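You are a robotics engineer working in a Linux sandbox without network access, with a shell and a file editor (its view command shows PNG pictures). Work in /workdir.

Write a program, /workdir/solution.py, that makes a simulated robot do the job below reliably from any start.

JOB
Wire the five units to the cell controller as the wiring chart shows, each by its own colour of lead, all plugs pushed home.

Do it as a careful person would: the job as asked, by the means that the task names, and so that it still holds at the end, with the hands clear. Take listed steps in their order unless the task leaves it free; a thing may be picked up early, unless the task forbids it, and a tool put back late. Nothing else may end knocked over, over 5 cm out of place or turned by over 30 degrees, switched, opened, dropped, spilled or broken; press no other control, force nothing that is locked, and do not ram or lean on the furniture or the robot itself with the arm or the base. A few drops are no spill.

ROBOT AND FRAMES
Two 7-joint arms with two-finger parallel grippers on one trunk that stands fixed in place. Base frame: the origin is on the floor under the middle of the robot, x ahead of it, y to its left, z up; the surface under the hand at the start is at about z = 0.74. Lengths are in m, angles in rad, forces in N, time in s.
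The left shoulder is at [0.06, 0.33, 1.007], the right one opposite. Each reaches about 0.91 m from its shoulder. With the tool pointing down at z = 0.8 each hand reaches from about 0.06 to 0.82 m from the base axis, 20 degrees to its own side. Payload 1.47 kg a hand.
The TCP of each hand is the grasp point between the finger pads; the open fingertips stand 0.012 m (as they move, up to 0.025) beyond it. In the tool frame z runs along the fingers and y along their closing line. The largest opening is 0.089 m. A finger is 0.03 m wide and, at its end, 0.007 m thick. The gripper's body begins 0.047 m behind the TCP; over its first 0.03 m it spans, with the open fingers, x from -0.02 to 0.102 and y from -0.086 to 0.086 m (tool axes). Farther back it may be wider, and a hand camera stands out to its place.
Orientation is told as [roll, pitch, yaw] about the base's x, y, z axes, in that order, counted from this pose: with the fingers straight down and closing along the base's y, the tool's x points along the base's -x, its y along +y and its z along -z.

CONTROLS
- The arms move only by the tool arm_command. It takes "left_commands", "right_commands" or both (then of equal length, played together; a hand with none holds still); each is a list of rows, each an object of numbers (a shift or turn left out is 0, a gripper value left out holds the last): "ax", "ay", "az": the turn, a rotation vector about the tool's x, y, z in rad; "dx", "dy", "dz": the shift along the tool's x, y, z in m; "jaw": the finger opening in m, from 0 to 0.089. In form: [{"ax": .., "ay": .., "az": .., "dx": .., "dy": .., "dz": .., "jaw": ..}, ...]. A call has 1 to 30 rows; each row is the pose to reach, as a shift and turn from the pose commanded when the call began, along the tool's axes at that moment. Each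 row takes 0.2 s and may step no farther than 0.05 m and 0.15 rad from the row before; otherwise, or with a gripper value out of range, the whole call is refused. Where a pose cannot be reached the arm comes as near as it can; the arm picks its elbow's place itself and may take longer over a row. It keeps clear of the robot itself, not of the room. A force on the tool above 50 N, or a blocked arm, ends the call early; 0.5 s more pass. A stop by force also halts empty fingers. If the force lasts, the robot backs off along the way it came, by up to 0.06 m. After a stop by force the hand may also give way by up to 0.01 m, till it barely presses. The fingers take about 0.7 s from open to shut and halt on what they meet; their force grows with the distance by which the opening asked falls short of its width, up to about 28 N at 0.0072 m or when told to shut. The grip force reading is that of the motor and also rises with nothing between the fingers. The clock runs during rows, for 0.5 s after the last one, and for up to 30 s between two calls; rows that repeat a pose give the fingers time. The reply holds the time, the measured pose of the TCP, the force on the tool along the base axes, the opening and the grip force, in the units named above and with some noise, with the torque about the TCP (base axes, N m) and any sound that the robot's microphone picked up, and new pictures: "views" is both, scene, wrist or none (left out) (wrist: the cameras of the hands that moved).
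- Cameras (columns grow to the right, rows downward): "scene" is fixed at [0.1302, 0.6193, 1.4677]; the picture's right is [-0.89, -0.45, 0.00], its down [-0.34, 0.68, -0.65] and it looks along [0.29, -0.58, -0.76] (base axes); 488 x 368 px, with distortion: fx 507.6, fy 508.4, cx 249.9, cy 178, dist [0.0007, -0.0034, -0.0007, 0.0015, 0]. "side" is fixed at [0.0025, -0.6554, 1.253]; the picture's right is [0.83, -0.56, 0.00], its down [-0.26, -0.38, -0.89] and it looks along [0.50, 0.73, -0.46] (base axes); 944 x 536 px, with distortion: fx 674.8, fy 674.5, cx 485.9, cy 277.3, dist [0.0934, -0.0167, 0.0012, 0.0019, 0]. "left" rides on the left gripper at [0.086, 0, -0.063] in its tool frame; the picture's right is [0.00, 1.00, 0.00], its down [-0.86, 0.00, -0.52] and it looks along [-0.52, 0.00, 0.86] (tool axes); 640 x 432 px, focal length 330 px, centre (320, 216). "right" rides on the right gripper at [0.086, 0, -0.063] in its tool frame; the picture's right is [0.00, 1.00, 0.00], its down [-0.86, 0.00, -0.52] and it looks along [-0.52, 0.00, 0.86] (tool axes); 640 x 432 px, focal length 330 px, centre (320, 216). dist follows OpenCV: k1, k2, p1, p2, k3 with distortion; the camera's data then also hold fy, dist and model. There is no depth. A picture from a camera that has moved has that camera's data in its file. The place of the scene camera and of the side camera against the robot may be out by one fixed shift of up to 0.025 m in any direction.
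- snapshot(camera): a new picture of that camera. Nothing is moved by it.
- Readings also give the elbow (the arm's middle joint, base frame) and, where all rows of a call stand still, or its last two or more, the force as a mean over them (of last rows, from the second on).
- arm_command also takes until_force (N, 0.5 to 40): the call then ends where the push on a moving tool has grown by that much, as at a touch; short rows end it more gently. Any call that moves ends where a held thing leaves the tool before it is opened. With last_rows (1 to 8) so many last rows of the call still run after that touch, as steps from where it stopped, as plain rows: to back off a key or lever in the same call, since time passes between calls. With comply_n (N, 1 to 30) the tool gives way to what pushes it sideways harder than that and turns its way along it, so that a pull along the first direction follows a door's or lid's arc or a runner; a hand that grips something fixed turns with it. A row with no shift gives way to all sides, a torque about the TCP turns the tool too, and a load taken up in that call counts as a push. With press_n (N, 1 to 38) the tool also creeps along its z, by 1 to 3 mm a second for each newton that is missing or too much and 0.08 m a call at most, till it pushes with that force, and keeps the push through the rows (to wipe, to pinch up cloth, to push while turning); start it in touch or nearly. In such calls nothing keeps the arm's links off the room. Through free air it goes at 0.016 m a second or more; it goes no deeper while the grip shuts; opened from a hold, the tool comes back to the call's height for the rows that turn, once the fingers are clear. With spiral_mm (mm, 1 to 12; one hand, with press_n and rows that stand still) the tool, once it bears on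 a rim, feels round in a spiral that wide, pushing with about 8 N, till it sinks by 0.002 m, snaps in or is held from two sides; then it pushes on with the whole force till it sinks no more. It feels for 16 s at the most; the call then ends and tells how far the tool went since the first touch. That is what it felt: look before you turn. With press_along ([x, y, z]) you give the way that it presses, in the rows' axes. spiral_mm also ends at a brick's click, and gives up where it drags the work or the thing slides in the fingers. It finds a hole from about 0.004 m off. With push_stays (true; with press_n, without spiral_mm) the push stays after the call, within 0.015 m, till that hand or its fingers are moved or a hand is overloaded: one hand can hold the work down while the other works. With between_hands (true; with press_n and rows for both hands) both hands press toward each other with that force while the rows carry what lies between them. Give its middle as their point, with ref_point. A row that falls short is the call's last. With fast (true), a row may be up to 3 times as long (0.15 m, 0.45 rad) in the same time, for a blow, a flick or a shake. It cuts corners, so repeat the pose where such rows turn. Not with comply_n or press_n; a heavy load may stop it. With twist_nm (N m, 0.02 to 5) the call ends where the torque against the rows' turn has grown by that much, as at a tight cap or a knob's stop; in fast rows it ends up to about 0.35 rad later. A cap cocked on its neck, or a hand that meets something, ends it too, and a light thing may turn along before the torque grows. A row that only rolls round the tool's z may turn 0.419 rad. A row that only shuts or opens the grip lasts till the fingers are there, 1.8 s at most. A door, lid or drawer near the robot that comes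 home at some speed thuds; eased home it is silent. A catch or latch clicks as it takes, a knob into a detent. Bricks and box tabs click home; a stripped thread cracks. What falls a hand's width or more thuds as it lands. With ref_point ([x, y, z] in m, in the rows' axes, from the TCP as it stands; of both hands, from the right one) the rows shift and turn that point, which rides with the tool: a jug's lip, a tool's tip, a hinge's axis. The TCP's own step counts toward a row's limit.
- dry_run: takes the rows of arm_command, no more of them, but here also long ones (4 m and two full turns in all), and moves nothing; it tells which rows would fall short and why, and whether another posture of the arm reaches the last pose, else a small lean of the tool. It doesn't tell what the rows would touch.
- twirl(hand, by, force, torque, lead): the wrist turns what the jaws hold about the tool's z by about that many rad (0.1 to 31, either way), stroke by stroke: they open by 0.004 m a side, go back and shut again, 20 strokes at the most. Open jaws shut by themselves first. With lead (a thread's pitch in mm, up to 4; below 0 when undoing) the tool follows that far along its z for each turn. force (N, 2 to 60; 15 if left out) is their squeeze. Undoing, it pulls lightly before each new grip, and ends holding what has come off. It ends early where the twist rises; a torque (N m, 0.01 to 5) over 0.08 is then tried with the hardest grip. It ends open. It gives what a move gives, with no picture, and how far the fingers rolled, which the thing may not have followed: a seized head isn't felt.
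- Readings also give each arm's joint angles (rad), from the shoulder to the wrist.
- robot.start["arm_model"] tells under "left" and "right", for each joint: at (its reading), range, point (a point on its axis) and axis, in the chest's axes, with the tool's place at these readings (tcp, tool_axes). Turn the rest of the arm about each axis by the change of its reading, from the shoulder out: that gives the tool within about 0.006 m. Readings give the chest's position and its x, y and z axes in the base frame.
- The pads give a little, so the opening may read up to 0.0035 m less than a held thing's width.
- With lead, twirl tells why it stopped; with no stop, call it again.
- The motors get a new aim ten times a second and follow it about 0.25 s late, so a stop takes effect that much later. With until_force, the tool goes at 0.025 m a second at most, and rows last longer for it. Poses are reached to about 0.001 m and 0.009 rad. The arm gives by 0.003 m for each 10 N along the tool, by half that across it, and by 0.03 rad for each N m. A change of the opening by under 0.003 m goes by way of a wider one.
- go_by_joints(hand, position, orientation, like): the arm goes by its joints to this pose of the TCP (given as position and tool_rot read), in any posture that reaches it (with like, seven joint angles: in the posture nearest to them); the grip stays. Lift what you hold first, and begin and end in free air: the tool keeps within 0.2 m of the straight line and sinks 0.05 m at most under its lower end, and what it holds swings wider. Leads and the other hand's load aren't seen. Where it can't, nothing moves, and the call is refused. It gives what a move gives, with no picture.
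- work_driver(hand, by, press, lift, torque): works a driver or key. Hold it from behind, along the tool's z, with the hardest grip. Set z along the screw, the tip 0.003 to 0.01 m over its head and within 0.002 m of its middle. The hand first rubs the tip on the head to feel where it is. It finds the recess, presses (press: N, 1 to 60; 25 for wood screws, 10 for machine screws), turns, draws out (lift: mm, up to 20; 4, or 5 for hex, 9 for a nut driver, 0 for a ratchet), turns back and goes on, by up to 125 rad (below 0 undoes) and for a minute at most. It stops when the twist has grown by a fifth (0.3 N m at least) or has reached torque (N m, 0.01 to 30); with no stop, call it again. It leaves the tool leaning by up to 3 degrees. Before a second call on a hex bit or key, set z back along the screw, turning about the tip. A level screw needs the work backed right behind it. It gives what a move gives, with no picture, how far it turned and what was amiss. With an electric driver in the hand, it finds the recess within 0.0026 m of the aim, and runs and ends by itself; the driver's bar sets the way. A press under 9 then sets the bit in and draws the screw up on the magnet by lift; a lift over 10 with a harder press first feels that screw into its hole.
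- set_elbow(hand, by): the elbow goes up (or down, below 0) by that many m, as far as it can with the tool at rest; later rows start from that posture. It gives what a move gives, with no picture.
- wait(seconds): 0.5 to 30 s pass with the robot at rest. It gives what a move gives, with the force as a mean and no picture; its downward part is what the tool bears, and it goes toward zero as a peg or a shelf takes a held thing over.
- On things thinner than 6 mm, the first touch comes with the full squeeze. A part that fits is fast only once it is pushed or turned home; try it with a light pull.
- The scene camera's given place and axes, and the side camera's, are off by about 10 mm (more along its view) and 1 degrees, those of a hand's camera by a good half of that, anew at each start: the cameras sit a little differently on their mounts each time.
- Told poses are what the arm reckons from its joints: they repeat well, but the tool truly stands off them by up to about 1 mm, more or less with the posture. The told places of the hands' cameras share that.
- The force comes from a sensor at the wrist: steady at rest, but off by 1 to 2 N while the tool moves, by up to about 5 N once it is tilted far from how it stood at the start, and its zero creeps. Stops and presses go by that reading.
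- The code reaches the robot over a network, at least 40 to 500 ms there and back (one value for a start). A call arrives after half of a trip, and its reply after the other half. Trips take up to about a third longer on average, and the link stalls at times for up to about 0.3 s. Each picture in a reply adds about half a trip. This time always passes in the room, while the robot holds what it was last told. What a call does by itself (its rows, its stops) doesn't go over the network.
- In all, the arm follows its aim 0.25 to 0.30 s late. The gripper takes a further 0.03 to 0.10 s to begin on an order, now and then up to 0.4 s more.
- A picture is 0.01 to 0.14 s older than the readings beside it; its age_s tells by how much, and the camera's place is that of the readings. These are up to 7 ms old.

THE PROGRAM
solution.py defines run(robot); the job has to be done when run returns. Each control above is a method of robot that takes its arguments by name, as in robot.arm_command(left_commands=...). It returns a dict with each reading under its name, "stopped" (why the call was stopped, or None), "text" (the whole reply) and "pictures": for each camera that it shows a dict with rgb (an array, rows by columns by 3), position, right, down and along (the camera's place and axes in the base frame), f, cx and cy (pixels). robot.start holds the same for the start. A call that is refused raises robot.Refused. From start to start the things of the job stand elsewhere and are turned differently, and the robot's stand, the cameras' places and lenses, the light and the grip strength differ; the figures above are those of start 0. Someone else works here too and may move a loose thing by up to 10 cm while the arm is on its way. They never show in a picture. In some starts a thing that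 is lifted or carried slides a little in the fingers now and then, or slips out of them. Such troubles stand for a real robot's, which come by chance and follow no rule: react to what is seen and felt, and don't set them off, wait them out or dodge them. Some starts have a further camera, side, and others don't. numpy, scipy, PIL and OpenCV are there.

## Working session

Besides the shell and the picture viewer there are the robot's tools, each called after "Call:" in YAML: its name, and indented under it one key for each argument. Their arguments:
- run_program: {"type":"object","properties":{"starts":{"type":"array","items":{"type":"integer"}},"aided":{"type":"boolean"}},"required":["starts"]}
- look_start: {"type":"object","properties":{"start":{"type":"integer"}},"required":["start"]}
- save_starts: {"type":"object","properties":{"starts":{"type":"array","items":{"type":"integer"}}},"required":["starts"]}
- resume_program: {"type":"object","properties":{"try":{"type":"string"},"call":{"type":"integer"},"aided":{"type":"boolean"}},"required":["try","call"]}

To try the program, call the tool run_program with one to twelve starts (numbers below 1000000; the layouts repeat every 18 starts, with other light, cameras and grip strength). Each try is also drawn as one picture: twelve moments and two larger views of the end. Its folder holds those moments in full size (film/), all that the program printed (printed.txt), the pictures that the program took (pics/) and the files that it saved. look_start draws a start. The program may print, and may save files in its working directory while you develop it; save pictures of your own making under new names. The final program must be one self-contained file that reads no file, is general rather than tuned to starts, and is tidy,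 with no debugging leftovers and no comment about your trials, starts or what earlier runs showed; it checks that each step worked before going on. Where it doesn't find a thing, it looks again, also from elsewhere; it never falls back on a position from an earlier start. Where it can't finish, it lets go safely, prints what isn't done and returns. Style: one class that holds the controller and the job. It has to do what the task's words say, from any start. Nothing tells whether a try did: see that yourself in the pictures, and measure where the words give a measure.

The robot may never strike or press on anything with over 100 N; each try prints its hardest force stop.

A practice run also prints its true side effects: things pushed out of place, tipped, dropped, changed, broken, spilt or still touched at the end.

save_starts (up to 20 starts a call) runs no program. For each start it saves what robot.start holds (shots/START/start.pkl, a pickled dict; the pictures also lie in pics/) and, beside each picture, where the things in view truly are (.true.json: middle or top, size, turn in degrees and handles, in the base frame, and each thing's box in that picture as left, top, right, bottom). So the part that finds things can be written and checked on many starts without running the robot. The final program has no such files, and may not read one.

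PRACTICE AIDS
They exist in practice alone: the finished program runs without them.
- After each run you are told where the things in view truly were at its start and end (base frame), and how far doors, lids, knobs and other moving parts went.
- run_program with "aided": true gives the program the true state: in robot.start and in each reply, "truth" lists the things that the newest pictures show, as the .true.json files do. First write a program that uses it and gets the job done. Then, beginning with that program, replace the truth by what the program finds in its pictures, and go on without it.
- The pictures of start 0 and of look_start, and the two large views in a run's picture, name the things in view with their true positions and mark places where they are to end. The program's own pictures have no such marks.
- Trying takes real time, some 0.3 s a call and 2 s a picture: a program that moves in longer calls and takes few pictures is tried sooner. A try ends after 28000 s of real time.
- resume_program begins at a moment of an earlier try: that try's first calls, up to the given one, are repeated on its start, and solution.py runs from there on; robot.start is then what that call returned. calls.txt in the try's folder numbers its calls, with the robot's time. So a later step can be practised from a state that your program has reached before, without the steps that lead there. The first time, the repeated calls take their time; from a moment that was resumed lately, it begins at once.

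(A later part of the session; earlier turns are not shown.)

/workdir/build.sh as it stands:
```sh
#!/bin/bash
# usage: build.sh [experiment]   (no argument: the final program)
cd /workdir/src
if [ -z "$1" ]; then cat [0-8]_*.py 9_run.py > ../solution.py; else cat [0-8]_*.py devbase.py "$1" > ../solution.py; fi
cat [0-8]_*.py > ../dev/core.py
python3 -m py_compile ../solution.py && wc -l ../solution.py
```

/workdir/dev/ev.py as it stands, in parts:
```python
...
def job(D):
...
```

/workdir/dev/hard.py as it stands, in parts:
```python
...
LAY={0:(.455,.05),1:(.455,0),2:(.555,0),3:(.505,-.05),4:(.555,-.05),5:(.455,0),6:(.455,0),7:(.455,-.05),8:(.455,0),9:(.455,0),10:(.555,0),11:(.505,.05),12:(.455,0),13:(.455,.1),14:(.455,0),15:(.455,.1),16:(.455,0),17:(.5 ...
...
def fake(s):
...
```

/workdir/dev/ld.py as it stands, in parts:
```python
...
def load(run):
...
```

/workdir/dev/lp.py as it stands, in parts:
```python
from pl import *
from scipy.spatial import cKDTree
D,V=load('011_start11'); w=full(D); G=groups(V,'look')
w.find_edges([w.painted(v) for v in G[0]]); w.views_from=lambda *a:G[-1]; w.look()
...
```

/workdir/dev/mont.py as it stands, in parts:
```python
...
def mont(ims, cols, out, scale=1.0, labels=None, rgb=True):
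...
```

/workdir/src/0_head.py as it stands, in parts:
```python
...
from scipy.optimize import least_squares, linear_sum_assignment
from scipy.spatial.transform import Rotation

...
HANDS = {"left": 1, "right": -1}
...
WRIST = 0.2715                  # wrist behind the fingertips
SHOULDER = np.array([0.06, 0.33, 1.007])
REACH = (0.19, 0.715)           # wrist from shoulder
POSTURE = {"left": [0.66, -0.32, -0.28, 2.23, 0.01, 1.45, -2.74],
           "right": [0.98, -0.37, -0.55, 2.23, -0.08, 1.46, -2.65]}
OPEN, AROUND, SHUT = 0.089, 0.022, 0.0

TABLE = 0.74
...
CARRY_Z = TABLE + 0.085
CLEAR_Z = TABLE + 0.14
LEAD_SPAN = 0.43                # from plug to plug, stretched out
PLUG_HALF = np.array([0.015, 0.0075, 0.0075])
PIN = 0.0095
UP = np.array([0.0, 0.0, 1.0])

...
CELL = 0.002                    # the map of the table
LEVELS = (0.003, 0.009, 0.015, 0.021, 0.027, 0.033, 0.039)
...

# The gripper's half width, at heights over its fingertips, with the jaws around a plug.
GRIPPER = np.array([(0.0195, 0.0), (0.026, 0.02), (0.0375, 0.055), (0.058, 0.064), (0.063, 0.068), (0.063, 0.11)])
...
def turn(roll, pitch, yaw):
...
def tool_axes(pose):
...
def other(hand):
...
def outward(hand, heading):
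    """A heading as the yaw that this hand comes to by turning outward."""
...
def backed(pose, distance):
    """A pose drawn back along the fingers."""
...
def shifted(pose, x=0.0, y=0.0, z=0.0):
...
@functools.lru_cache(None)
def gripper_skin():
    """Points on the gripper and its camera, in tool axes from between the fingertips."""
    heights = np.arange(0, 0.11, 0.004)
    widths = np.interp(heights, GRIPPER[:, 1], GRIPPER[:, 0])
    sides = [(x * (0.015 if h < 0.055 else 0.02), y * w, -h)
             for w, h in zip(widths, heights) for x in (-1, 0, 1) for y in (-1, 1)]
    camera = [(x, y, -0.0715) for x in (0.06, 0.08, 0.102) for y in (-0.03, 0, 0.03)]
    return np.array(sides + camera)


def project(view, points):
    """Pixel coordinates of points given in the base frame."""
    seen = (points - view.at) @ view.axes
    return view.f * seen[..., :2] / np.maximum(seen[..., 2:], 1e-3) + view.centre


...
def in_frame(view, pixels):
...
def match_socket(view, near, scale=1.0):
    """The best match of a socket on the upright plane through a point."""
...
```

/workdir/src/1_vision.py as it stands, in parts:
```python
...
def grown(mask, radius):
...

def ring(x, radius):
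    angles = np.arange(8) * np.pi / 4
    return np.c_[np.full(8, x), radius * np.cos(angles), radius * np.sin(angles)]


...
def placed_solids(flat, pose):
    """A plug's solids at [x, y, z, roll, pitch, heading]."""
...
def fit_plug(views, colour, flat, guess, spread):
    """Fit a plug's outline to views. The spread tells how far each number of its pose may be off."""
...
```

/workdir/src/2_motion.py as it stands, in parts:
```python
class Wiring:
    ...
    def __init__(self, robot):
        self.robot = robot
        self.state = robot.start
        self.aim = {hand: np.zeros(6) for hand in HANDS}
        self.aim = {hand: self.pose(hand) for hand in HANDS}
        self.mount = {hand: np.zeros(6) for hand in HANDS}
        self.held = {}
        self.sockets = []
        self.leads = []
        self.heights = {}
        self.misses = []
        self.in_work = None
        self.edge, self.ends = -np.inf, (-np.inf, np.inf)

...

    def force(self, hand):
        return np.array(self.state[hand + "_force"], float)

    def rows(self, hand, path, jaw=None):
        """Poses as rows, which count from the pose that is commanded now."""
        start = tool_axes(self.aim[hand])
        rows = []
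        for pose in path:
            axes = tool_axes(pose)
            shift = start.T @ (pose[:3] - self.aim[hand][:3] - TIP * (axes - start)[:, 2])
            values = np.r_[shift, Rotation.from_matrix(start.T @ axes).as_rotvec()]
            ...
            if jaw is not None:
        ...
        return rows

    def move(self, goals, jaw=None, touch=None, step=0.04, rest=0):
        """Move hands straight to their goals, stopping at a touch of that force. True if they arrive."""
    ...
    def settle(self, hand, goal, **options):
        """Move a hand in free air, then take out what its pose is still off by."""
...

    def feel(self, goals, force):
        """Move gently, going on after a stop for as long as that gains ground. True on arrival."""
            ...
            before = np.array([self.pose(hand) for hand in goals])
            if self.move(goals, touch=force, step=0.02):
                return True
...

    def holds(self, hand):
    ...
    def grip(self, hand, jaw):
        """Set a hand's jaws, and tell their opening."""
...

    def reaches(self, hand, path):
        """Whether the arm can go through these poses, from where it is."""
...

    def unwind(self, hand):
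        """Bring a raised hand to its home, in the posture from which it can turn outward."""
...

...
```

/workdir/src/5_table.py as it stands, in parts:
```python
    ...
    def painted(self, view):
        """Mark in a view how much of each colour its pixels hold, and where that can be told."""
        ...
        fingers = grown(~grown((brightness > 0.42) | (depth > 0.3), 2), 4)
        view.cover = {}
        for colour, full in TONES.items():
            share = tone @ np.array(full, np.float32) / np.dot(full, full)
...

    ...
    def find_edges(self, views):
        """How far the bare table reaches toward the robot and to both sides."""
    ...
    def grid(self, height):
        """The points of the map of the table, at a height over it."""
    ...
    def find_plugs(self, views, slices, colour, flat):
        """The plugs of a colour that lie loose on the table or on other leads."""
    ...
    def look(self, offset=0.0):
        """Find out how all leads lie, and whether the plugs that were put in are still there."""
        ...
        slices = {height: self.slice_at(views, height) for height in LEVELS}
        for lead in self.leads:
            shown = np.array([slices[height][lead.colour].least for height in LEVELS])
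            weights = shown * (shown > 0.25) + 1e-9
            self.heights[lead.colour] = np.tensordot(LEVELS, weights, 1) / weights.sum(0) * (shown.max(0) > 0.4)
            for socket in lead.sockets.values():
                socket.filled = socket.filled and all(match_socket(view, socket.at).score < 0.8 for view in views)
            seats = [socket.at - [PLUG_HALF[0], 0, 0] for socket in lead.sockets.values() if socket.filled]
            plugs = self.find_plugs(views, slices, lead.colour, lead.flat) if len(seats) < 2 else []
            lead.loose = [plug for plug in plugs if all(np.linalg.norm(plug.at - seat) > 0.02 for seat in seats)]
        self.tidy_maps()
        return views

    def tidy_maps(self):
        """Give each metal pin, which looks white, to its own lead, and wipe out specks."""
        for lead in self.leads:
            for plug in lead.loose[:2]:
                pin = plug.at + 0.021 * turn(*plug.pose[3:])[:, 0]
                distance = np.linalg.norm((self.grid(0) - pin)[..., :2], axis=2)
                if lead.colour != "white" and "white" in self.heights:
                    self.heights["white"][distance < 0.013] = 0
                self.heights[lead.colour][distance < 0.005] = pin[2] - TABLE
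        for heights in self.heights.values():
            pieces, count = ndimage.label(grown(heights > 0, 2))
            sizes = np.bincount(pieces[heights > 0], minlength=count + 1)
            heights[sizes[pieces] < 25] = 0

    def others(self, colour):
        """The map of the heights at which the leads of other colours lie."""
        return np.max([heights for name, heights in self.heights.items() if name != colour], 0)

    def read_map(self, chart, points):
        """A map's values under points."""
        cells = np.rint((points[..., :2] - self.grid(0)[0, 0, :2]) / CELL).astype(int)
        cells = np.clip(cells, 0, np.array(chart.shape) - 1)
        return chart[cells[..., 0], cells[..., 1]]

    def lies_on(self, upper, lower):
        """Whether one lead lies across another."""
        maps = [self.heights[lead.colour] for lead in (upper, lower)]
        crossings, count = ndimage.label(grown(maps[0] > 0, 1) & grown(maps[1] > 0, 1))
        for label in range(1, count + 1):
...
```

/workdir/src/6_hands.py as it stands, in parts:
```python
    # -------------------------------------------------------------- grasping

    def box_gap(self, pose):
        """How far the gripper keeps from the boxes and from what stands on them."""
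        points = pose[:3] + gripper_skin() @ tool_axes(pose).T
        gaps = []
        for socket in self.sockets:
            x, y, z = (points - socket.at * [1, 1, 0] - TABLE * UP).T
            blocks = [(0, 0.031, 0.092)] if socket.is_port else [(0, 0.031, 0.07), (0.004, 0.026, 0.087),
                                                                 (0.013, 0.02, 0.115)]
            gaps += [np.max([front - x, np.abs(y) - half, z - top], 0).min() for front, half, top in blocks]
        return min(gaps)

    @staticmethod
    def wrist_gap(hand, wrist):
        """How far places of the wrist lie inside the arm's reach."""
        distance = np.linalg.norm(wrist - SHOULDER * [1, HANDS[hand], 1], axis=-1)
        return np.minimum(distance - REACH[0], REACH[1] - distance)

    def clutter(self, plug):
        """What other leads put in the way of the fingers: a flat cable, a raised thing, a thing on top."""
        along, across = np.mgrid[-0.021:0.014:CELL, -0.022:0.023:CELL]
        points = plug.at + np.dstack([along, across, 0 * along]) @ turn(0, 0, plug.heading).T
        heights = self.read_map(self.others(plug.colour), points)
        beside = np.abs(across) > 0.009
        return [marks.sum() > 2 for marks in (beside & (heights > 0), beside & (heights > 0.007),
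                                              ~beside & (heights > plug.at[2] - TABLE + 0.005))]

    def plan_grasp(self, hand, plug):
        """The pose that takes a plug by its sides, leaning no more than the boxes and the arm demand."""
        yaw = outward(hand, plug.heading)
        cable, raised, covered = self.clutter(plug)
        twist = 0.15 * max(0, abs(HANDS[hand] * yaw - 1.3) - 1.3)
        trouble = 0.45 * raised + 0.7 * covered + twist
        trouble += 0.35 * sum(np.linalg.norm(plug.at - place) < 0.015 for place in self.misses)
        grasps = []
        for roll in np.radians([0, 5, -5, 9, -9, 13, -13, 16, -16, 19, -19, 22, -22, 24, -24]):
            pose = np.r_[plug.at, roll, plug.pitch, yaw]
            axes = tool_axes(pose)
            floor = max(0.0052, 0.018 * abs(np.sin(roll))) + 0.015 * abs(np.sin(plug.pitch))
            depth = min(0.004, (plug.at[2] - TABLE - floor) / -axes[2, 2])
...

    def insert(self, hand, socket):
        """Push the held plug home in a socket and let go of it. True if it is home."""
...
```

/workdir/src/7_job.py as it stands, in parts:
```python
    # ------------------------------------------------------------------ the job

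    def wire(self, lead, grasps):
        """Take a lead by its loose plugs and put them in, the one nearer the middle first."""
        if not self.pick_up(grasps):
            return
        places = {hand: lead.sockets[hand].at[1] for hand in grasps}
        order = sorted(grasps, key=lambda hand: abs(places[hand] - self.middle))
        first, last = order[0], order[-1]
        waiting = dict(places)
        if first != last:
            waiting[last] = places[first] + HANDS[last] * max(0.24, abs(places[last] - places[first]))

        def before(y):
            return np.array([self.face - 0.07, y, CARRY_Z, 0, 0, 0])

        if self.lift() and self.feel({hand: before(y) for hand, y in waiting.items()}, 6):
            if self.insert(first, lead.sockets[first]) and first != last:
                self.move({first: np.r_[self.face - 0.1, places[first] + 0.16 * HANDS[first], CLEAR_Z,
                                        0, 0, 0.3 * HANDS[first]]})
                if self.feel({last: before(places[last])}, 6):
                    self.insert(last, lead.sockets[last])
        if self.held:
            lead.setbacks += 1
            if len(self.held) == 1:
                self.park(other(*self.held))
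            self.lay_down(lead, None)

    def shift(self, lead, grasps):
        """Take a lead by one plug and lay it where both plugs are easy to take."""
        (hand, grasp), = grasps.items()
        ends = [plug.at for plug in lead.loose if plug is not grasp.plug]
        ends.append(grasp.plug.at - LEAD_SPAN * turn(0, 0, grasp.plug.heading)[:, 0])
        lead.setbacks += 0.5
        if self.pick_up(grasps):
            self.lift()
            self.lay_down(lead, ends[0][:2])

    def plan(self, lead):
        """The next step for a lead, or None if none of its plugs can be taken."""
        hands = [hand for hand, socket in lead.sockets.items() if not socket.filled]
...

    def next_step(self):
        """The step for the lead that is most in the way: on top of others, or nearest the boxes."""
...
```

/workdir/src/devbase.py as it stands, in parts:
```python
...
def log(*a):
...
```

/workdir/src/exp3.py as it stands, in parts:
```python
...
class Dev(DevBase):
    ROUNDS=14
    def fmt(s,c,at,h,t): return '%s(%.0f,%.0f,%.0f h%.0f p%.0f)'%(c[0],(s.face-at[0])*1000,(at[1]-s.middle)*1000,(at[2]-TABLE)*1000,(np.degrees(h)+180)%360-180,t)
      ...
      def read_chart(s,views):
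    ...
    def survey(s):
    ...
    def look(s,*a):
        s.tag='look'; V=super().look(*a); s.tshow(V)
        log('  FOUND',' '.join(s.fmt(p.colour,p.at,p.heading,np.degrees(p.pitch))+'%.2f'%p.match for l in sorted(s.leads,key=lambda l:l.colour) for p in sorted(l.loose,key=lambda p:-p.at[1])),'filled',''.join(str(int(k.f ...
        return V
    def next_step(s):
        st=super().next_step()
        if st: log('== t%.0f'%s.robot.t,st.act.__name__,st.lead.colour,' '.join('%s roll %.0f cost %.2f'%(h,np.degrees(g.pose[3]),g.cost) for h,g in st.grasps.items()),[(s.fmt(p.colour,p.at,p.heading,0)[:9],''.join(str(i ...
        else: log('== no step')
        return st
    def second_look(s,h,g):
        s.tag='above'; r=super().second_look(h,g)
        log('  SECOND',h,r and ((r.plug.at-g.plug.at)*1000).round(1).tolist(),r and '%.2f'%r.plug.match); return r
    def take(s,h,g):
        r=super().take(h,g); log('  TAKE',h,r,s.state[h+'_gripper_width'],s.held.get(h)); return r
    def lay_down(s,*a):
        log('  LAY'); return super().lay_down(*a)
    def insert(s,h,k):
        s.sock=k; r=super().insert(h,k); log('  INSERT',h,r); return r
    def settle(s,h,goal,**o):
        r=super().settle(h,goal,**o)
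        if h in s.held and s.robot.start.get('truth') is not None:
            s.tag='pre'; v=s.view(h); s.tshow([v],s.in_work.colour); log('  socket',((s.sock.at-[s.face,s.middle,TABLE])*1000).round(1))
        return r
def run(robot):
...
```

```bash
cd /workdir && cp -r src tmp/src_v011 && python3 - <<'E'
p='/workdir/src/0_head.py'; s=open(p).read()
s=s.replace("from scipy.spatial.transform import Rotation","from scipy.spatial import cKDTree\nfrom scipy.spatial.transform import Rotation")
s=s.replace("REACH = (0.19, 0.715) ","REACH = (0.205, 0.715)")
s=s.replace("OPEN, AROUND, SHUT = 0.089, 0.022, 0.0","OPEN, LENGTHWISE, CROSSWISE, SHUT = 0.089, 0.04, 0.022, 0.0")
s=s.replace("PIN = 0.0095\n","")
s=s.replace('''def gripper_skin():
    """Points on the gripper and its camera, in tool axes from between the fingertips."""
    heights = np.arange(0, 0.11, 0.004)
    widths = np.interp(heights, GRIPPER[:, 1], GRIPPER[:, 0])
''','''def gripper_skin(jaw):
    """Points on the gripper and its camera, in tool axes from between the fingertips."""
    heights = np.arange(0, 0.11, 0.004)
    widths = np.interp(heights, GRIPPER[:, 1], GRIPPER[:, 0]) + (jaw - CROSSWISE) / 2
''')
s=s.replace('''def project(view''','''def clearance(points, spots):
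    """How far spots of the table are from the nearest of some points."""
    return cKDTree(np.r_[points[:, :2], [[9.0, 9.0]]]).query(spots[..., :2])[0]


def lack(room, wanted):
    return np.maximum(wanted - room, 0)


def project(view''',1)
open(p,'w').write(s)

p='/workdir/src/2_motion.py'; s=open(p).read()
s=s.replace("        self.heights = {}\n","")
a=s.index('    def reaches'); b=s.index('    def unwind'); s=s[:a]+s[b:]
a=s.index('    def force'); b=s.index('    def rows'); s=s[:a]+s[b:]
open(p,'w').write(s)

p='/workdir/src/5_table.py'; s=open(p).read()
s=s.replace("        view.cover = {}\n","        view.cover, view.fingers = {}, fingers\n")
a=s.index('        for lead in self.leads:\n            shown')
s=s[:a]+'''        for lead in self.leads:
            shown = np.max([slices[height][lead.colour].least for height in LEVELS], 0) > 0.4
            pieces, count = ndimage.label(grown(shown, 2))
            sizes = np.bincount(pieces[shown], minlength=count + 1)
            lead.trace = self.grid(0.005)[shown & (sizes[pieces] >= 25)]
            for socket in lead.sockets.values():
                socket.filled = socket.filled and all(match_socket(view, socket.at).score < 0.8 for view in views)
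            seats = [socket.at - [PLUG_HALF[0], 0, 0] for socket in lead.sockets.values() if socket.filled]
            plugs = self.find_plugs(views, slices, lead.colour, lead.flat) if len(seats) < 2 else []
            places = list(seats)
            lead.loose = []
            for plug in plugs:
                if len(places) < 2 and all(np.linalg.norm(plug.at - place) > 0.015 for place in places):
                    places.append(plug.at)
                    lead.loose.append(plug)
            lead.loose.sort(key=lambda plug: -plug.at[1])
            lead.anchored = bool(seats)
        self.drop_pins()
        self.find_crossings(views)
        return views

    def drop_pins(self):
        """Take the other leads' metal pins, which look white, out of the white lead's trace."""
        pins = [plug.at + 0.021 * turn(*plug.pose[3:])[:, 0]
                for lead in self.leads if lead.colour != "white" for plug in lead.loose]
        for lead in self.leads:
            if lead.colour == "white":
                lead.trace = lead.trace[clearance(np.reshape(pins, (-1, 3)), lead.trace) > 0.013]

    def find_crossings(self, views):
        """Note which loose lead lies across which: the lower one shows a break where they meet."""
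        self.crossings = set()
        for pair in itertools.combinations([lead for lead in self.leads if not lead.anchored], 2):
            meeting = pair[0].trace[clearance(pair[1].trace, pair[0].trace) < 0.005]
            breaks = []
            for view in views if len(meeting) else []:
                pixels = project(view, meeting)
                if in_frame(view, pixels).all():
                    window = np.zeros(view.grey.shape, bool)
                    window[tuple(pixels.astype(int).T[::-1])] = True
                    window = grown(window, 12)
                    if not view.fingers[window].any():
                        breaks.append([0.5 if lead.colour == "white" else
                                       count_pieces(window & (view.cover[lead.colour] > 0.3)) > count_pieces(window)
                                       for lead in pair])
            first, second = np.mean(breaks or [[0, 0]], 0)
            if abs(first - second) > 0.2:
                upper, lower = pair if first < second else pair[::-1]
                self.crossings.add((upper.colour, lower.colour))

    def obstacles(self, lead):
        """Points of the other leads: cables that hang from sockets, loose plugs, and cables that lie flat."""
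        others = [each for each in self.leads if each is not lead]
        groups = {"hanging": [each.trace for each in others if each.anchored],
                  "plugs": [solid for each in others for plug in each.loose
                            for solid in placed_solids(plug.flat, plug.pose)[:3]],
                  "lying": [each.trace for each in others if not each.anchored]}
        return Record(**{name: np.vstack([np.empty((0, 3))] + group) for name, group in groups.items()})

'''
open(p,'w').write(s)

p='/workdir/src/1_vision.py'; s=open(p).read()
s=s.replace('''def ring(''','''def count_pieces(mask):
    return (cv2.connectedComponentsWithStats(mask.astype(np.uint8))[2][1:, cv2.CC_STAT_AREA] > 7).sum()


def ring(''',1)
open(p,'w').write(s)

open('/workdir/src/6_hands.py','w').write('''    # -------------------------------------------------------------- grasping

    def box_gap(self, pose, jaw):
        """How far the gripper keeps from the boxes, from what stands on them and from the plugs in them."""
        points = pose[:3] + gripper_skin(jaw) @ tool_axes(pose).T
        gaps = []
        for socket in self.sockets:
            x, y, z = (points - socket.at * [1, 1, 0] - TABLE * UP).T
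            blocks = (CONTROLLER if socket.is_port else UNIT) + SEATED_PLUG * int(socket.filled)
            gaps += [np.max([front - x, np.abs(y) - half, z - top], 0).min() for front, half, top in blocks]
        return min(gaps)

    @staticmethod
    def wrist_gap(hand, tips, angles):
        """How far the wrist lies inside the arm's reach, with the fingertips at these places."""
        wrist = tips + WRIST * turn(*angles)[:, 2]
        distance = np.linalg.norm(wrist - SHOULDER * [1, HANDS[hand], 1], axis=-1)
        return np.minimum(distance - REACH[0], REACH[1] - distance)

    def rated(self, hand, lead, grasps):
        """Those grasps that can be made, each with the trouble that it may give added to its cost."""
        obstacles = self.obstacles(lead)
        possible = []
        for grasp in grasps:
            grasp.pose[:3] -= tool_axes(grasp.pose) @ grasp.offset
            gap, reach = self.box_gap(grasp.pose, grasp.jaw), self.wrist_gap(hand, grasp.pose[:3], grasp.pose[3:])

            def beneath(points):
                local = (points - grasp.pose[:3]) @ turn(0, 0, grasp.pose[5])
                return (np.abs(local[:, :2]) < [0.017, grasp.jaw / 2 + 0.009]).all(1).sum() > 2

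            grasp.cost += 60 * lack(gap, 0.003) + 8 * lack(reach, 0.01)
            grasp.cost += 0.6 * beneath(obstacles.hanging) + 0.45 * beneath(obstacles.plugs)
            grasp.cost += abs(grasp.pose[3]) * beneath(obstacles.lying)
            grasp.cost += 0.15 * max(0, abs(HANDS[hand] * grasp.pose[5] - 1.3) - 1.5)
            grasp.cost += 0.35 * sum(jaw == grasp.jaw and np.linalg.norm(grasp.plug.at - place) < 0.015
                                     for place, jaw in self.misses)
            if gap > -0.004 and reach > 0:
                possible.append(grasp)
        return sorted(possible, key=lambda grasp: grasp.cost)

    def side_grasps(self, hand, lead, plug):
        """The ways to take a plug by its sides, as it is held to be put in; the best comes first."""
        grasps = []
        for roll in np.radians([0, 5, -5, 9, -9, 13, -13, 16, -16, 19, -19, 22, -22]):
            floor = max(0.0052, 0.018 * abs(np.sin(roll))) + 0.015 * abs(np.sin(plug.pitch))
            depth = min(0.004, (plug.at[2] - TABLE - floor) / np.cos(roll))
            grasps.append(Record(plug=plug, pose=np.r_[plug.at, roll, plug.pitch, outward(hand, plug.heading)],
                                 offset=np.array([-0.004, 0, -depth]), jaw=CROSSWISE, width=0.0152, lean=0.0,
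                                 cost=abs(roll) * (1 + plug.flat) + max(0, abs(plug.pitch) - 0.15)))
        return self.rated(hand, lead, grasps)

    def end_grasps(self, hand, lead, plug):
        """The ways to pinch a plug's body lengthwise, above its pin and sleeve; that fits close to the boxes."""
        yaw = HANDS[hand] * ((HANDS[hand] * plug.heading + np.pi / 2 + 0.6) % np.pi - 0.6)
        roll = -plug.pitch * np.sin(plug.heading - yaw)
        return self.rated(hand, lead, [
            Record(plug=plug, pose=np.r_[plug.at, roll, lean, yaw], jaw=LENGTHWISE, width=0.03, lean=lean,
                   offset=np.array([-aside, 0, 0.0064 if plug.flat else 0.0046]),
                   cost=0.1 + 0.4 * plug.flat + 5 * aside + 0.05 * lean)
            for lean, aside in [(0.35, 0), (-0.35, 0), (-0.35, 0.003), (-0.35, 0.006), (-0.35, 0.009), (-0.35, 0.012)]])

    def park(self, hand):
        """Take an empty hand out of the other's way."""
        self.move({hand: np.r_[self.face - 0.1, self.middle + 0.5 * HANDS[hand], 0.95, 0, 0, 0.8 * HANDS[hand]]})

    def pick_up(self, lead, grasps):
        """Look at plugs from close by and grip them. True if all are held; else the hands are empty and raised."""
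        if len(grasps) == 1:
            self.park(other(*grasps))
        hovers = {hand: backed(grasp.pose, 0.085) for hand, grasp in grasps.items()}
        above = {hand: np.r_[hover[:2], CLEAR_Z, hover[3:]] for hand, hover in hovers.items()}
        if self.move(above, jaw=max(grasp.jaw for grasp in grasps.values())) and self.move(hovers, rest=1):
            failed = [hand for hand, grasp in grasps.items() if not self.second_look(hand, grasp)]
        else:
            failed = list(grasps)
        for hand in sorted(grasps, key=lambda hand: -grasps[hand].cost):
            if not failed and not self.take(hand, grasps[hand]):
                failed.append(hand)
        self.misses += [(grasps[hand].plug.at, grasps[hand].jaw) for hand in failed]
        for hand, grasp in grasps.items() if failed else ():
            self.let_go(hand, grasp.jaw)
        return not failed

    def second_look(self, hand, grasp):
        """Set a grasp right by a picture from above it. False if the plug is no longer there."""
        old = grasp.plug
        plug = fit_plug([self.painted(self.view(hand))], old.colour, old.flat, old.pose, [0.005, 0.005, 0, 0, 0, 0.2])
        if not (plug and plug.match > 0.65 and np.linalg.norm(plug.at - old.at) < 0.008):
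            return False
        pose = np.r_[plug.at, grasp.pose[3:5], grasp.pose[5] + plug.heading - old.heading]
        grasp.pose = shifted(pose, *(-tool_axes(pose) @ grasp.offset))
        return True

    def take(self, hand, grasp):
        """Go down round a plug and grip it. True if it is held."""
        over = shifted(backed(grasp.pose, 0.004), z=0.01)
        if self.move({hand: shifted(over, z=0.024)}) and self.settle(hand, over, touch=6):
            self.feel({hand: shifted(grasp.pose, z=-0.002 * abs(np.sin(grasp.pose[3])))}, 3.5, step=0.004)
            short = self.pose(hand)[2] - grasp.pose[2]
            if short < 0.003 and abs(self.grip(hand, SHUT) - grasp.width) < 0.0027:
                grasp.offset = grasp.offset + [0, 0, short - 0.0005]
                self.held[hand] = grasp
                return True
        return False

    def let_go(self, hand, jaw=CROSSWISE):
        """Open a hand a little and raise it clear of the leads and boxes."""
        self.held.pop(hand, None)
        self.grip(hand, jaw)
        if self.aim[hand][2] < CARRY_Z:
            self.move({hand: backed(self.aim[hand], CARRY_Z - self.aim[hand][2])})
        if self.aim[hand][2] < CLEAR_Z:
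            self.move({hand: shifted(self.aim[hand], -0.01, 0, CLEAR_Z - self.aim[hand][2])})

    def bringing(self, hand, point, angles=(0, 0, 0)):
        """The pose in which a hand has the middle of its plug at a point."""
        pose = np.r_[point, angles]
        return shifted(pose, *(-tool_axes(pose) @ self.held[hand].offset))

    def set_down(self, hand):
        """Lower the held plug onto the table and let go of it."""
        grasp = self.held[hand]
        if self.holds(hand):
            pose = self.aim[hand]
            drop = (pose[:3] + tool_axes(pose) @ grasp.offset)[2] - TABLE - PLUG_HALF[2]
            self.feel({hand: shifted(pose, z=-max(0, drop - 0.012))}, 4)
            self.feel({hand: shifted(pose, z=0.0005 - drop)}, 2.5, step=0.004)
        self.let_go(hand, grasp.jaw)

    # ------------------------------------------------- where to lay a plug down

    def tangle(self, hand, lead, spots, hanging):
        """How much hanging cables would hinder a hand that takes its plug from these spots to its socket."""
        hanging = hanging[::3]
        x, y = (hanging[:, :2] - spots[:, None]).transpose(2, 0, 1)
        passed = (np.abs(x) < 0.015) & (y * HANDS[hand] < 0)
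        detour = (passed * HANDS[hand] * (hanging[:, 1] - lead.sockets[hand].at[1])).max(1, initial=0)
        return 25 * lack(clearance(hanging, spots), 0.035) + 6 * lack(0.06, detour)

    def awkwardness(self, hand, lead, spots):
        """How hard it would be for a hand to take its plug from these spots of the table and put it in."""
        obstacles = self.obstacles(lead)
        x, y = spots.T
        from_boxes = np.hypot(self.face - x, lack(0.33, np.abs(y - self.middle)))
        from_edges = np.min([x - self.edge, y - self.ends[0], self.ends[1] - y], 0)
        from_cables = clearance(obstacles.lying, spots)
        reach = self.wrist_gap(hand, np.c_[spots, np.full(len(spots), TABLE)], (0, 0, 0))
        return (self.tangle(hand, lead, spots, obstacles.hanging) + 25 * lack(clearance(obstacles.plugs, spots), 0.03)
                + 15 * lack(from_cables, 0.011) + 4 * lack(from_cables, 0.022) + 12 * lack(from_boxes, 0.062)
                + 25 * lack(from_edges, 0.03) + 12 * lack(reach, 0.02))

    def rate_spots(self, lead, role, here, far):
        """Spots for the plug that a role's hand is to put in, the headings there and what each would cost.

        The plug is carried straight from here, and draws a loose far end along.
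        """
        spots = np.mgrid[-0.25:-0.066:0.005, -0.62:0.62:0.01].reshape(2, -1).T + [self.face, self.middle]
        path = np.linspace(here, spots, 9)[1:]
        ends = np.tile(far, (len(spots), 1))
        if lead.sockets[other(role)].filled:
            span = np.linalg.norm(spots - far, axis=1)
            cost = 10 * lack(span, 0.2) + 30 * lack(0.3, span)
        else:
            for place in path:
                span = np.linalg.norm(place - ends, axis=1) + 1e-9
                ends = ends + (place - ends) * (lack(LEAD_SPAN, span) / span)[:, None]
            along = (here - far) / np.linalg.norm(here - far)
            cost = 5 * lack(span, LEAD_SPAN - 0.015) + np.abs((ends - far) @ [[0.4 * along[0], -12 * along[1]],
                                                                             [0.4 * along[1], 12 * along[0]]]).sum(1)
            cost += np.mean([self.awkwardness(other(role), lead, ends + jitter)
                             for jitter in ([0.005, 0.01], [-0.005, -0.01])], 0)
        headings = np.arctan2(*(spots - ends).T[::-1])
        cost += 2 * self.awkwardness(role, lead, spots) + 0.4 * np.linalg.norm(spots - here, axis=1)
        cost += 20 * lack(clearance(self.obstacles(lead).hanging, path).min(0), 0.025)
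        cost += 0.5 * lack(0.4, np.abs(outward(role, headings) - HANDS[role] * np.pi / 2))
        return Record(at=np.c_[spots, np.full(len(spots), TABLE + PLUG_HALF[2])], headings=headings, cost=cost)

    def best_spot(self, hand, grasp, spots):
        """The best of the spots for a plug that is held in this way."""
        turns = (spots.headings - grasp.plug.heading + np.pi) % (2 * np.pi) - np.pi
        yaws = HANDS[hand] * np.clip(HANDS[hand] * (grasp.pose[5] + turns), -0.5, 3.3)
        cost = spots.cost + 30 * lack(self.wrist_gap(hand, spots.at, (0, grasp.lean, grasp.pose[5])), 0.015)
        best = cost.argmin()
        return Record(at=spots.at[best], angles=(0, grasp.lean, yaws[best]), cost=cost[best])

    # ------------------------------------------------------------- inserting

    def press(self, hand, force, **options):
        """Push toward the boxes with a force, the hand otherwise at rest. True if something snaps."""
        along = tool_axes(self.aim[hand])[0].tolist()
        rows = {hand + "_commands": self.rows(hand, [self.aim[hand]] * 8)}
        self.state = self.robot.arm_command(**rows, press_n=force, press_along=along, **options)
        self.aim[hand] = self.pose(hand)
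        return "snap" in str(self.state.get("heard"))

    def is_fast(self, hand):
        """Whether the held plug stays in its socket under a light pull."""
        before = self.pose(hand)[0]
        self.move({hand: shifted(self.aim[hand], -0.007)}, touch=3.5, step=0.002)
        return bool(self.state["stopped"]) and self.holds(hand) and before - self.pose(hand)[0] < 0.003

    def insert(self, hand, socket):
        """Push the held plug home in a socket and let go of it. True if it is home."""
        home = self.bringing(hand, socket.at - [PLUG_HALF[0], 0, 0])
        ready = shifted(home, -0.024)
        for width in (5, 8):
            if not (self.feel({hand: ready}, 6) and self.settle(hand, ready) and self.holds(hand)):
                break
            self.move({hand: home}, touch=5, step=0.008)
            snapped = self.press(hand, 17, spiral_mm=width)
            deep = self.pose(hand)[0] > home[0] - 0.003
            if (snapped or deep) and self.is_fast(hand):
                socket.filled = True
                self.let_go(hand)
                return True
            self.move({hand: np.r_[ready[0], self.aim[hand][1:]]}, step=0.01)
        self.feel({hand: np.r_[self.face - 0.07, self.aim[hand][1], CARRY_Z, 0, 0, 0]}, 6)
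        return False

''')
open('/workdir/src/7_job.py','w').write('''    # ------------------------------------------------------------------ the job

    def wire(self, lead, grasps):
        """Take a lead by its loose plugs and put them in, the one nearer the middle first."""
        if not self.pick_up(lead, grasps):
            return
        places = {hand: lead.sockets[hand].at[1] for hand in grasps}
        order = sorted(grasps, key=lambda hand: abs(places[hand] - self.middle))
        first, last = order[0], order[-1]
        waiting = dict(places)
        if first != last:
            waiting[last] = places[first] + HANDS[last] * max(0.24, abs(places[last] - places[first]))
        lifted = {hand: shifted(backed(self.aim[hand], 0.065), y=-0.008 * HANDS[hand] * (first != last))
                  for hand in grasps}

        def before(y):
            return np.array([self.face - 0.07, y, CARRY_Z, 0, 0, 0])

        if self.feel(lifted, 4) and self.feel({hand: before(y) for hand, y in waiting.items()}, 4):
            if self.insert(first, lead.sockets[first]) and first != last:
                self.move({first: np.r_[self.face - 0.1, places[first] + 0.16 * HANDS[first], CLEAR_Z,
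                                        0, 0, 0.3 * HANDS[first]]})
                if self.feel({last: before(places[last])}, 4):
                    self.insert(last, lead.sockets[last])
        if self.held:
            lead.setbacks += 1
            self.put_back(lead, lifted)

    def put_back(self, lead, lifted):
        """Lay down the plugs that did not go in: where they came from, or else within reach of the other end."""
        for hand in [hand for hand in self.held if not self.holds(hand)]:
            self.let_go(hand)
        goals = {hand: lifted[hand] for hand in self.held}
        for hand in goals:
            if other(hand) not in goals:
                self.park(other(hand))
            if lead.sockets[other(hand)].filled:
                spots = self.rate_spots(lead, hand, self.aim[hand][:2], self.far_end(lead, hand))
                spot = self.best_spot(hand, self.held[hand], spots)
                goals[hand] = self.bringing(hand, spot.at + 0.06 * UP, spot.angles)
        if goals:
            self.feel(goals, 4)
        for hand in goals:
            self.set_down(hand)

    def shift(self, lead, grasps, spot):
        """Move one plug of a lead to a spot, carrying it just over the other plugs."""
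        (hand, grasp), = grasps.items()
        lead.setbacks += 0.5
        if self.pick_up(lead, grasps):
            if self.feel({hand: backed(self.aim[hand], 0.022)}, 4):
                self.feel({hand: self.bringing(hand, spot.at + 0.02 * UP, spot.angles)}, 3)
            self.set_down(hand)

    def roles(self, lead):
        """The loose plugs of a lead, by the hands that are to put them in."""
        hands = [hand for hand, socket in lead.sockets.items() if not socket.filled]
        if len(hands) > len(lead.loose) == 1 and np.sin(lead.loose[0].heading) < 0:
            hands.reverse()
        return dict(zip(hands, lead.loose))

    def far_end(self, lead, role):
        """Where the cable ends that leaves the plug of a role."""
        plugs, socket = self.roles(lead), lead.sockets[other(role)]
        if socket.filled:
            return socket.at[:2] - [0.07, 0]
        if other(role) in plugs:
            return plugs[other(role)].at[:2]
        points = np.r_[lead.trace, [plugs[role].at - 0.1 * turn(*plugs[role].pose[3:])[:, 0]]]
        return points[np.linalg.norm(points - plugs[role].at, axis=1).argmax(), :2]

    def plan(self, lead):
        """The next step for a lead: to wire it if that is easy, else to move a plug so that it will be."""
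        plugs = self.roles(lead)
        grasps = {hand: best for hand, plug in plugs.items() for best in self.side_grasps(hand, lead, plug)[:1]}
        if len(grasps) + lead.anchored == 2:
            hanging = self.obstacles(lead).hanging
            troubles = [grasp.cost + 0.5 * self.tangle(hand, lead, grasp.plug.at[None, :2], hanging)[0]
                        for hand, grasp in grasps.items()]
            apart = lead.anchored or grasps["left"].pose[1] - grasps["right"].pose[1] > 0.28
            if apart and max(troubles) < 0.25 + 0.25 * lead.setbacks:
                return functools.partial(self.wire, lead, grasps)
        options = []
        for role, plug in plugs.items():
            spots = self.rate_spots(lead, role, plug.at[:2], self.far_end(lead, role))
            for hand in HANDS:
                for grasp in self.side_grasps(hand, lead, plug)[:1] + self.end_grasps(hand, lead, plug):
                    spot = self.best_spot(hand, grasp, spots)
                    idle = np.linalg.norm(spot.at - plug.at) < 0.012
                    options.append((grasp.cost + spot.cost + 0.2 * (hand != role) + idle, {hand: grasp}, spot))
        if options:
            return functools.partial(self.shift, lead, *min(options, key=lambda option: option[0])[1:])
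        return None

    def hindrance(self, earlier, later):
        """What it costs to wire one lead before another: lifting it from under that, or hanging it over that."""
        left, right = [socket.at[1] for socket in earlier.sockets.values()]
        depth = np.sqrt(lack((left - right) ** 2, (0.93 * LEAD_SPAN) ** 2)) / 2
        angles = np.linspace(0, np.pi, 300)
        loop = np.c_[self.face - depth * np.abs(np.sin(angles)) ** 0.8,
                     (left + right + (left - right) * np.cos(angles) * np.abs(np.cos(angles)) ** -0.2) / 2]
        tangles = [self.tangle(hand, later, plug.at[None, :2], loop)[0] for hand, plug in self.roles(later).items()]
        return (0.8 * ((later.colour, earlier.colour) in self.crossings) + np.minimum(tangles, 1).sum()
                + 0.5 * (later.anchored or later is self.in_work) + 0.3 * lack(1.5, earlier.setbacks)
                + 0.2 * (self.face - np.mean(earlier.trace[:, 0] if len(earlier.trace) else 0)))

    def next_step(self):
        """The step for the lead that comes first in the best order, or for the next one that can be taken."""
        leads = [lead for lead in self.leads if not all(socket.filled for socket in lead.sockets.values())]
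        costs = {(a.colour, b.colour): self.hindrance(a, b) for a, b in itertools.permutations(leads, 2)}
        order = min(itertools.permutations(leads),
                    key=lambda order: sum(costs[a.colour, b.colour] for a, b in itertools.combinations(order, 2)))
        for lead in order:
            step = self.plan(lead)
            if step:
                self.in_work = lead
                return step
        return None

    def run(self):
        for hand in HANDS:
            self.unwind(hand)
        self.read_chart(self.survey())
        offsets = itertools.cycle((0.08, -0.08, 0.0))
        offset = 0.0
        for _ in range(self.ROUNDS):
            self.look(offset)
            if all(socket.filled for socket in self.sockets):
                break
            step = self.next_step()
            if step:
                step()
            offset = 0.0 if step else next(offsets)

''')
p='/workdir/src/0_head.py'; s=open(p).read()
s=s.replace('''# The gripper's half width''','''# Blocks round a socket: their front from the socket's, their half width and their top over the table.
CONTROLLER = [(0, 0.031, 0.092)]
UNIT = [(0, 0.031, 0.07), (0.004, 0.026, 0.087), (0.013, 0.02, 0.115)]
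SEATED_PLUG = [(-0.042, 0.008, 0.048)]

# The gripper's half width''')
open(p,'w').write(s)
p='/workdir/src/2_motion.py'; s=open(p).read()
s=s.replace("def feel(self, goals, force):","def feel(self, goals, force, step=0.02):").replace("self.move(goals, touch=force, step=0.02)","self.move(goals, touch=force, step=step)")
s=s.replace("        self.misses = []\n","        self.crossings = set()\n        self.misses = []\n")
open(p,'w').write(s)

s=open('/workdir/src/exp3.py').read()
s=s.replace("""'over',[a.colour[0]+b.colour[0] for a in s.leads for b in s.leads if a is not b and a.loose and b.loose and s.lies_on(a,b)])""","""'over',[a[0]+b[0] for a,b in sorted(s.crossings)])""")
a=s.index('    def next_step'); b=s.index('    def insert')
s=s[:a]+'''    def next_step(s):
        st=super().next_step()
        if st:
            a=st.args
            log('== t%.0f'%s.robot.t,st.func.__name__,a[0].colour,' '.join('%s %s roll %.0f lean %.2f cost %.2f %s'%(h,'end' if g.jaw>0.03 else 'side',np.degrees(g.pose[3]),g.lean,g.cost,s.fmt(g.plug.colour,g.plug.at,g.plug.heading,0)) for h,g in a[1].items()),'to %s %.2f'%(s.fmt('>',a[2].at,a[2].angles[2],0),a[2].cost) if len(a)>2 else '')
        else: log('== no step')
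        return st
    def second_look(s,h,g):
        s.tag='above'; p=g.pose.copy(); r=super().second_look(h,g)
        log('  SECOND',h,r and ((g.pose-p)[:3]*1000).round(1).tolist() or None); return r
    def take(s,h,g):
        r=super().take(h,g); log('  TAKE',h,r,s.state[h+'_gripper_width'],g.offset); return r
    def put_back(s,*a):
        log('  PUTBACK'); return super().put_back(*a)
    def feel(s,g,f,**o):
        r=super().feel(g,f,**o)
        if not r and s.held and not o: log('  BLOCKED',list(g),f)
        return r
'''+s[b:]
s=s.replace('ROUNDS=14','ROUNDS=16')
open('/workdir/src/exp3.py','w').write(s)
E
cat > sm.sh <<'E'
#!/bin/bash
# one-line summaries of the steps of runs
for d in "$@"; do echo -n "$(basename $d): "; grep -v '^   #' $d/log.txt | awk '/^==/{printf "\n  |%s %s %s", $2,substr($3,1,1)=="w"?"WIRE":$3,$4; for(i=5;i<=NF;i++) if($i=="roll") printf " %s%s%s", substr($(i-2),1,1),substr($(i-1),1,1),$(i+1)} /TAKE.*False/{printf " TAKEFAIL-%s(%s)",$2,$4} /SECOND.*None/{printf " GONE-%s",$2} /INSERT/{printf " %s",($3=="True"?"ok":"INSFAIL-"$2)} /Traceback/{printf " CRASH"} /PUTBACK/{printf " PUTBACK"} /BLOCKED/{printf " BLOCKED"}' | tr -d '\n'; echo; done
E
cat > dev/pl.py <<'E'
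from ev import *
MAP={'blue':(0,2),'green':(3,7),'yellow':(1,4),'white':(5,9),'red':(6,8)}
def full(D):
    w=job(D); w.misses=[]; w.in_work=None; w.held={}
    w.leads=[Record(colour=c,sockets=dict(zip(HANDS,[w.sockets[k] for k in ks])),flat=c=='blue',loose=[],setbacks=0) for c,ks in MAP.items()]
    return w
def fmt(s,at): return '(%.0f,%.0f)'%((s.face-at[0])*1000,(at[1]-s.middle)*1000)
def say(w,st):
    if not st: return 'none'
    a=st.args
    return ' '.join([st.func.__name__,a[0].colour]+['%s %s r%.0f l%.2f c%.2f %s'%(h,'end' if g.jaw>0.03 else 'side',np.degrees(g.pose[3]),g.lean,g.cost,fmt(w,g.plug.at)) for h,g in a[1].items()]+(['to %s y%.2f c%.2f'%(fmt(w,a[2].at),a[2].angles[2],a[2].cost)] if len(a)>2 else []))
def draw(w):
    COL={'red':(255,0,0),'yellow':(255,220,0),'green':(0,200,0),'blue':(0,100,255),'white':(255,255,255)}
    a=np.zeros((160,680,3))
    for l in w.leads:
        c=np.rint((l.trace[:,:2]-w.grid(0)[0,0,:2])/CELL).astype(int); a[c[:,0],c[:,1]]+=np.array(COL[l.colour])*0.8
    return np.clip(a,0,255).astype(np.uint8)[::-1,::-1][:,50:630]
def at_look(r,k,filled=None):
    D,V=load(r); w=full(D); G=groups(V,'look'); w.find_edges([w.painted(v) for v in G[0]])
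    if filled:
        for s,f in zip(w.sockets,filled): s.filled=f=='1'
    w.views_from=lambda *a:G[k]; w.look(); return w,G[k]
if __name__=='__main__':
  ims=[]
  for a in sys.argv[1:]:
    r,k,f=(a.split(':')+['0',''])[:3] if ':' in a else (a,0,'')
    t=time.time(); w,G=at_look(r,int(k),f if len(f)==10 else None); t1=time.time(); st=w.next_step(); ims.append(draw(w))
    print(a,'%.1f %.1f'%(t1-t,time.time()-t1),[a[0]+b[0] for a,b in sorted(w.crossings)],say(w,st))
  mont(ims,3,'/workdir/tmp/a.png',1.0,labels=sys.argv[1:])
E
./build.sh exp3.py; cd dev; python3 pl.py 011_start0 013_start4 011_start7 011_start10 011_start11 011_start12 013_start14 008_start15 011_start7:2:0000010001 011_start7:4:0000011011 011_start7:6:0001011111
```

```text
1106 ../solution.py
011_start0 7.0 0.2 [] shift white right end r0 l-0.35 c0.08 (35,-157) to (190,-140) y-0.27 c0.06
013_start4 5.1 0.1 ['gw'] shift green right end r0 l-0.35 c0.10 (15,-49) to (95,-40) y-0.15 c0.08
011_start7 6.8 0.0 [] wire green left side r0 l0.00 c0.00 (136,353) right side r0 l0.00 c0.00 (150,-74)
011_start10 6.2 0.0 ['gr', 'gw', 'yb'] wire yellow left side r0 l0.00 c0.00 (189,108) right side r0 l0.00 c0.00 (103,-311)
011_start11 5.5 0.2 ['rw', 'yb'] shift red left end r-0 l-0.35 c0.09 (30,144) to (70,140) y-0.16 c0.02
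011_start12 6.6 0.2 ['gr', 'gw', 'gy', 'rw', 'wy'] shift green right side r0 l0.00 c0.00 (143,-183) to (175,-350) y-1.84 c0.25
013_start14 6.1 0.0 ['by'] wire green left side r0 l0.00 c0.00 (123,339) right side r0 l0.00 c0.00 (121,-88)
008_start15 5.3 0.0 ['wr', 'yg'] wire yellow left side r0 l0.00 c0.00 (158,178) right side r0 l0.00 c0.00 (168,-250)
011_start7:2:0000010001 6.2 0.3 [] shift green left side r0 l0.00 c0.00 (135,354) to (135,390) y1.54 c0.03
011_start7:4:0000011011 5.5 0.5 [] shift green left side r0 l0.00 c0.00 (136,354) to (135,420) y1.54 c0.05
011_start7:6:0001011111 4.7 0.0 [] wire yellow left side r0 l0.00 c0.00 (192,253) right side r-5 l0.00 c0.09 (214,-174)
```

```bash
cd /workdir && python3 - <<'E'
p='/workdir/src/7_job.py'; s=open(p).read()
a=s.index('    def hindrance'); b=s.index('        for lead in order:')
s=s[:a]+'''    def hang(self, lead):
        """The loop in which a lead will hang once it is wired, seen from above."""
        left, right = [socket.at[1] for socket in lead.sockets.values()]
        across = np.cos(np.linspace(0, np.pi, 400))
        depth = np.sqrt(lack((left - right) ** 2, (0.93 * LEAD_SPAN) ** 2)) / 2
        return np.c_[self.face - depth * (1 - np.abs(across) ** 2.5) ** 0.4, (left + right + (left - right) * across) / 2]

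    def best_order(self, leads):
        """The order of wiring in which the fewest leads are lifted from under others or get hung over."""
        tangles = {(earlier.colour, later.colour, hand):
                   self.tangle(hand, later, plug.at[None, :2], self.hang(earlier))[0]
                   for earlier in self.leads for later in leads for hand, plug in self.roles(later).items()}

        def cost(order):
            total, wired = 0.0, [lead.colour for lead in self.leads if lead not in leads]
            for rank, lead in enumerate(order):
                left, right = [min(0.6, max([0] + [tangles.get((colour, lead.colour, hand), 0) for colour in wired]))
                               for hand in HANDS]
                total += left + right + 3 * left * right
                total += 0.5 * sum((lead.colour, earlier.colour) in self.crossings for earlier in order[:rank])
                urgency = (0.5 * (lead.anchored or lead is self.in_work) - 0.4 * lack(1.5, lead.setbacks)
                           + 0.3 * np.mean([plug.at[0] for plug in lead.loose] or [0]))
                total += rank * urgency
                wired.append(lead.colour)
            return total

        return min(itertools.permutations(leads), key=cost)

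    def next_step(self):
        """The step for the lead that comes first in the best order, or for the next one that can be taken."""
        leads = [lead for lead in self.leads if not all(socket.filled for socket in lead.sockets.values())]
'''+s[b:].replace("for lead in order:","for lead in self.best_order(leads):",1)
s=s.replace("wired = 0.0, [lead.colour for lead in self.leads if lead not in leads]","wired = 0.0, [lead.colour for lead in self.leads if all(lead is not each for each in leads)]")
open(p,'w').write(s)
p='/workdir/src/6_hands.py'; s=open(p).read()
s=s.replace("25 * lack(clearance(hanging, spots), 0.035) + 6 * lack(0.06, detour)","14 * lack(clearance(hanging, spots), 0.035) + 12 * lack(0.06, detour)")
s=s.replace("+ 15 * lack(from_cables, 0.011) + 4 * lack(from_cables, 0.022)","+ 10 * lack(from_cables, 0.011) + 2 * lack(from_cables, 0.022)")
s=s.replace("cost += 2 * self.awkwardness(role, lead, spots) + 0.4 * np.linalg.norm(spots - here, axis=1)","cost += 2 * self.awkwardness(role, lead, spots) + np.linalg.norm((spots - here) * [1.5, 0.4], axis=1)")
s=s.replace("np.mgrid[-0.25:-0.066:0.005,","np.mgrid[-0.25:-0.064:0.005,")
open(p,'w').write(s)
E
cat > dev/orders.py <<'E'
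from pl import *
import json
from hard import LAY,fake
X={10:['gw','yb'],11:['rw','yb'],12:['gr','gw','gy','wy'],14:['by'],15:['wr'],3:['yr','yg','rg'],2:['yg'],8:['yg'],9:['wg','yb'],16:['yg'],17:['wg','wr'],6:['gr','gw','rw']}
N={c[0]:c for c in MAP}
for s in range(18):
    w=fake(s); w.misses=[]; w.in_work=None; T={}
    for c in('scene','left','right','side'):
        try: t=json.load(open(f'/workdir/shots/{s}/pics/000_{c}.true.json'))['things']
        except: continue
        for p in t:
            if 'plug' in p['name']: T[(p['name'].split()[0],abs(p['yaw'])<90)]=Record(at=np.array(p['centre']),heading=np.radians(p['yaw']+90))
    w.leads=[Record(colour=c,sockets=dict(zip(HANDS,[w.sockets[k] for k in ks])),flat=c=='blue',loose=[T[c,True],T[c,False]],setbacks=0,anchored=False) for c,ks in MAP.items()]
    w.crossings={(N[a],N[b]) for a,b in X.get(s,[])}
    o=w.best_order(w.leads)
    print(s,X.get(s,''),' '.join(l.colour[0]+''.join('%s%.1f'%(h[0].upper(),t) for h,p in w.roles(l).items() for t in [max([0]+[w.tangle(h,l,p.at[None,:2],w.hang(e))[0] for e in o[:k]])] if t>0.1) for k,l in enumerate(o)))
E
./build.sh exp3.py; cd dev; python3 orders.py; python3 pl.py 011_start0 013_start4 011_start7 011_start10 011_start11 011_start12 013_start14 008_start15
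```

```text
1119 ../solution.py
0  r w gR0.2 yR1.9 b
1  w r gR0.3 y b
2 ['yg'] r w yR1.9 gR0.4 b
3 ['yr', 'yg', 'rg'] w r gR0.5 yR3.5 b
4  w g y rL0.8 b
5  r w gR0.1 bR3.0 y
6 ['gr', 'gw', 'rw'] r wR0.2 g y b
7  w rR0.2 gR0.3 y b
8 ['yg'] w rR0.2 gR0.5 yR0.9 b
9 ['wg', 'yb'] r w gR0.2 y b
10 ['gw', 'yb'] r gR0.4 wL0.3 yR3.0 b
11 ['rw', 'yb'] r w gR0.4 yR1.8 b
12 ['gr', 'gw', 'gy', 'wy'] g wL0.4 y rL0.9R0.2 b
13  r w gR0.3 yR1.9 b
14 ['by'] r w gR0.4 b yR1.6
15 ['wr'] w r gR0.4 yR2.0 b
16 ['yg'] w g y rL0.9 b
17 ['wg', 'wr'] w r g y b
011_start0 7.3 0.0 [] wire red left side r0 l0.00 c0.00 (98,174) right side r0 l0.00 c0.00 (77,-253)
013_start4 6.6 0.2 ['gw'] shift white left side r0 l0.00 c0.00 (116,268) to (170,490) y1.81 c0.22
011_start7 6.6 0.2 [] shift white right end r0 l-0.35 c0.08 (43,-78) to (65,-80) y0.00 c0.03
011_start10 6.7 0.2 ['gr', 'gw', 'yb'] shift green right end r0 l-0.35 c0.08 (41,-72) to (75,-70) y-0.04 c0.05
011_start11 6.4 0.2 ['rw', 'yb'] shift red left end r-0 l-0.35 c0.09 (30,144) to (65,140) y-0.17 c0.05
011_start12 5.8 0.1 ['gr', 'gw', 'gy', 'rw', 'wy'] shift green right side r0 l0.00 c0.00 (143,-183) to (175,-350) y-1.84 c0.24
013_start14 5.0 0.2 ['by'] shift red left end r-0 l-0.35 c0.13 (8,127) to (65,120) y0.10 c0.58
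008_start15 5.4 0.2 ['wr', 'yg'] shift white right side r0 l0.00 c0.00 (113,-268) to (130,-380) y-1.72 c0.11
```

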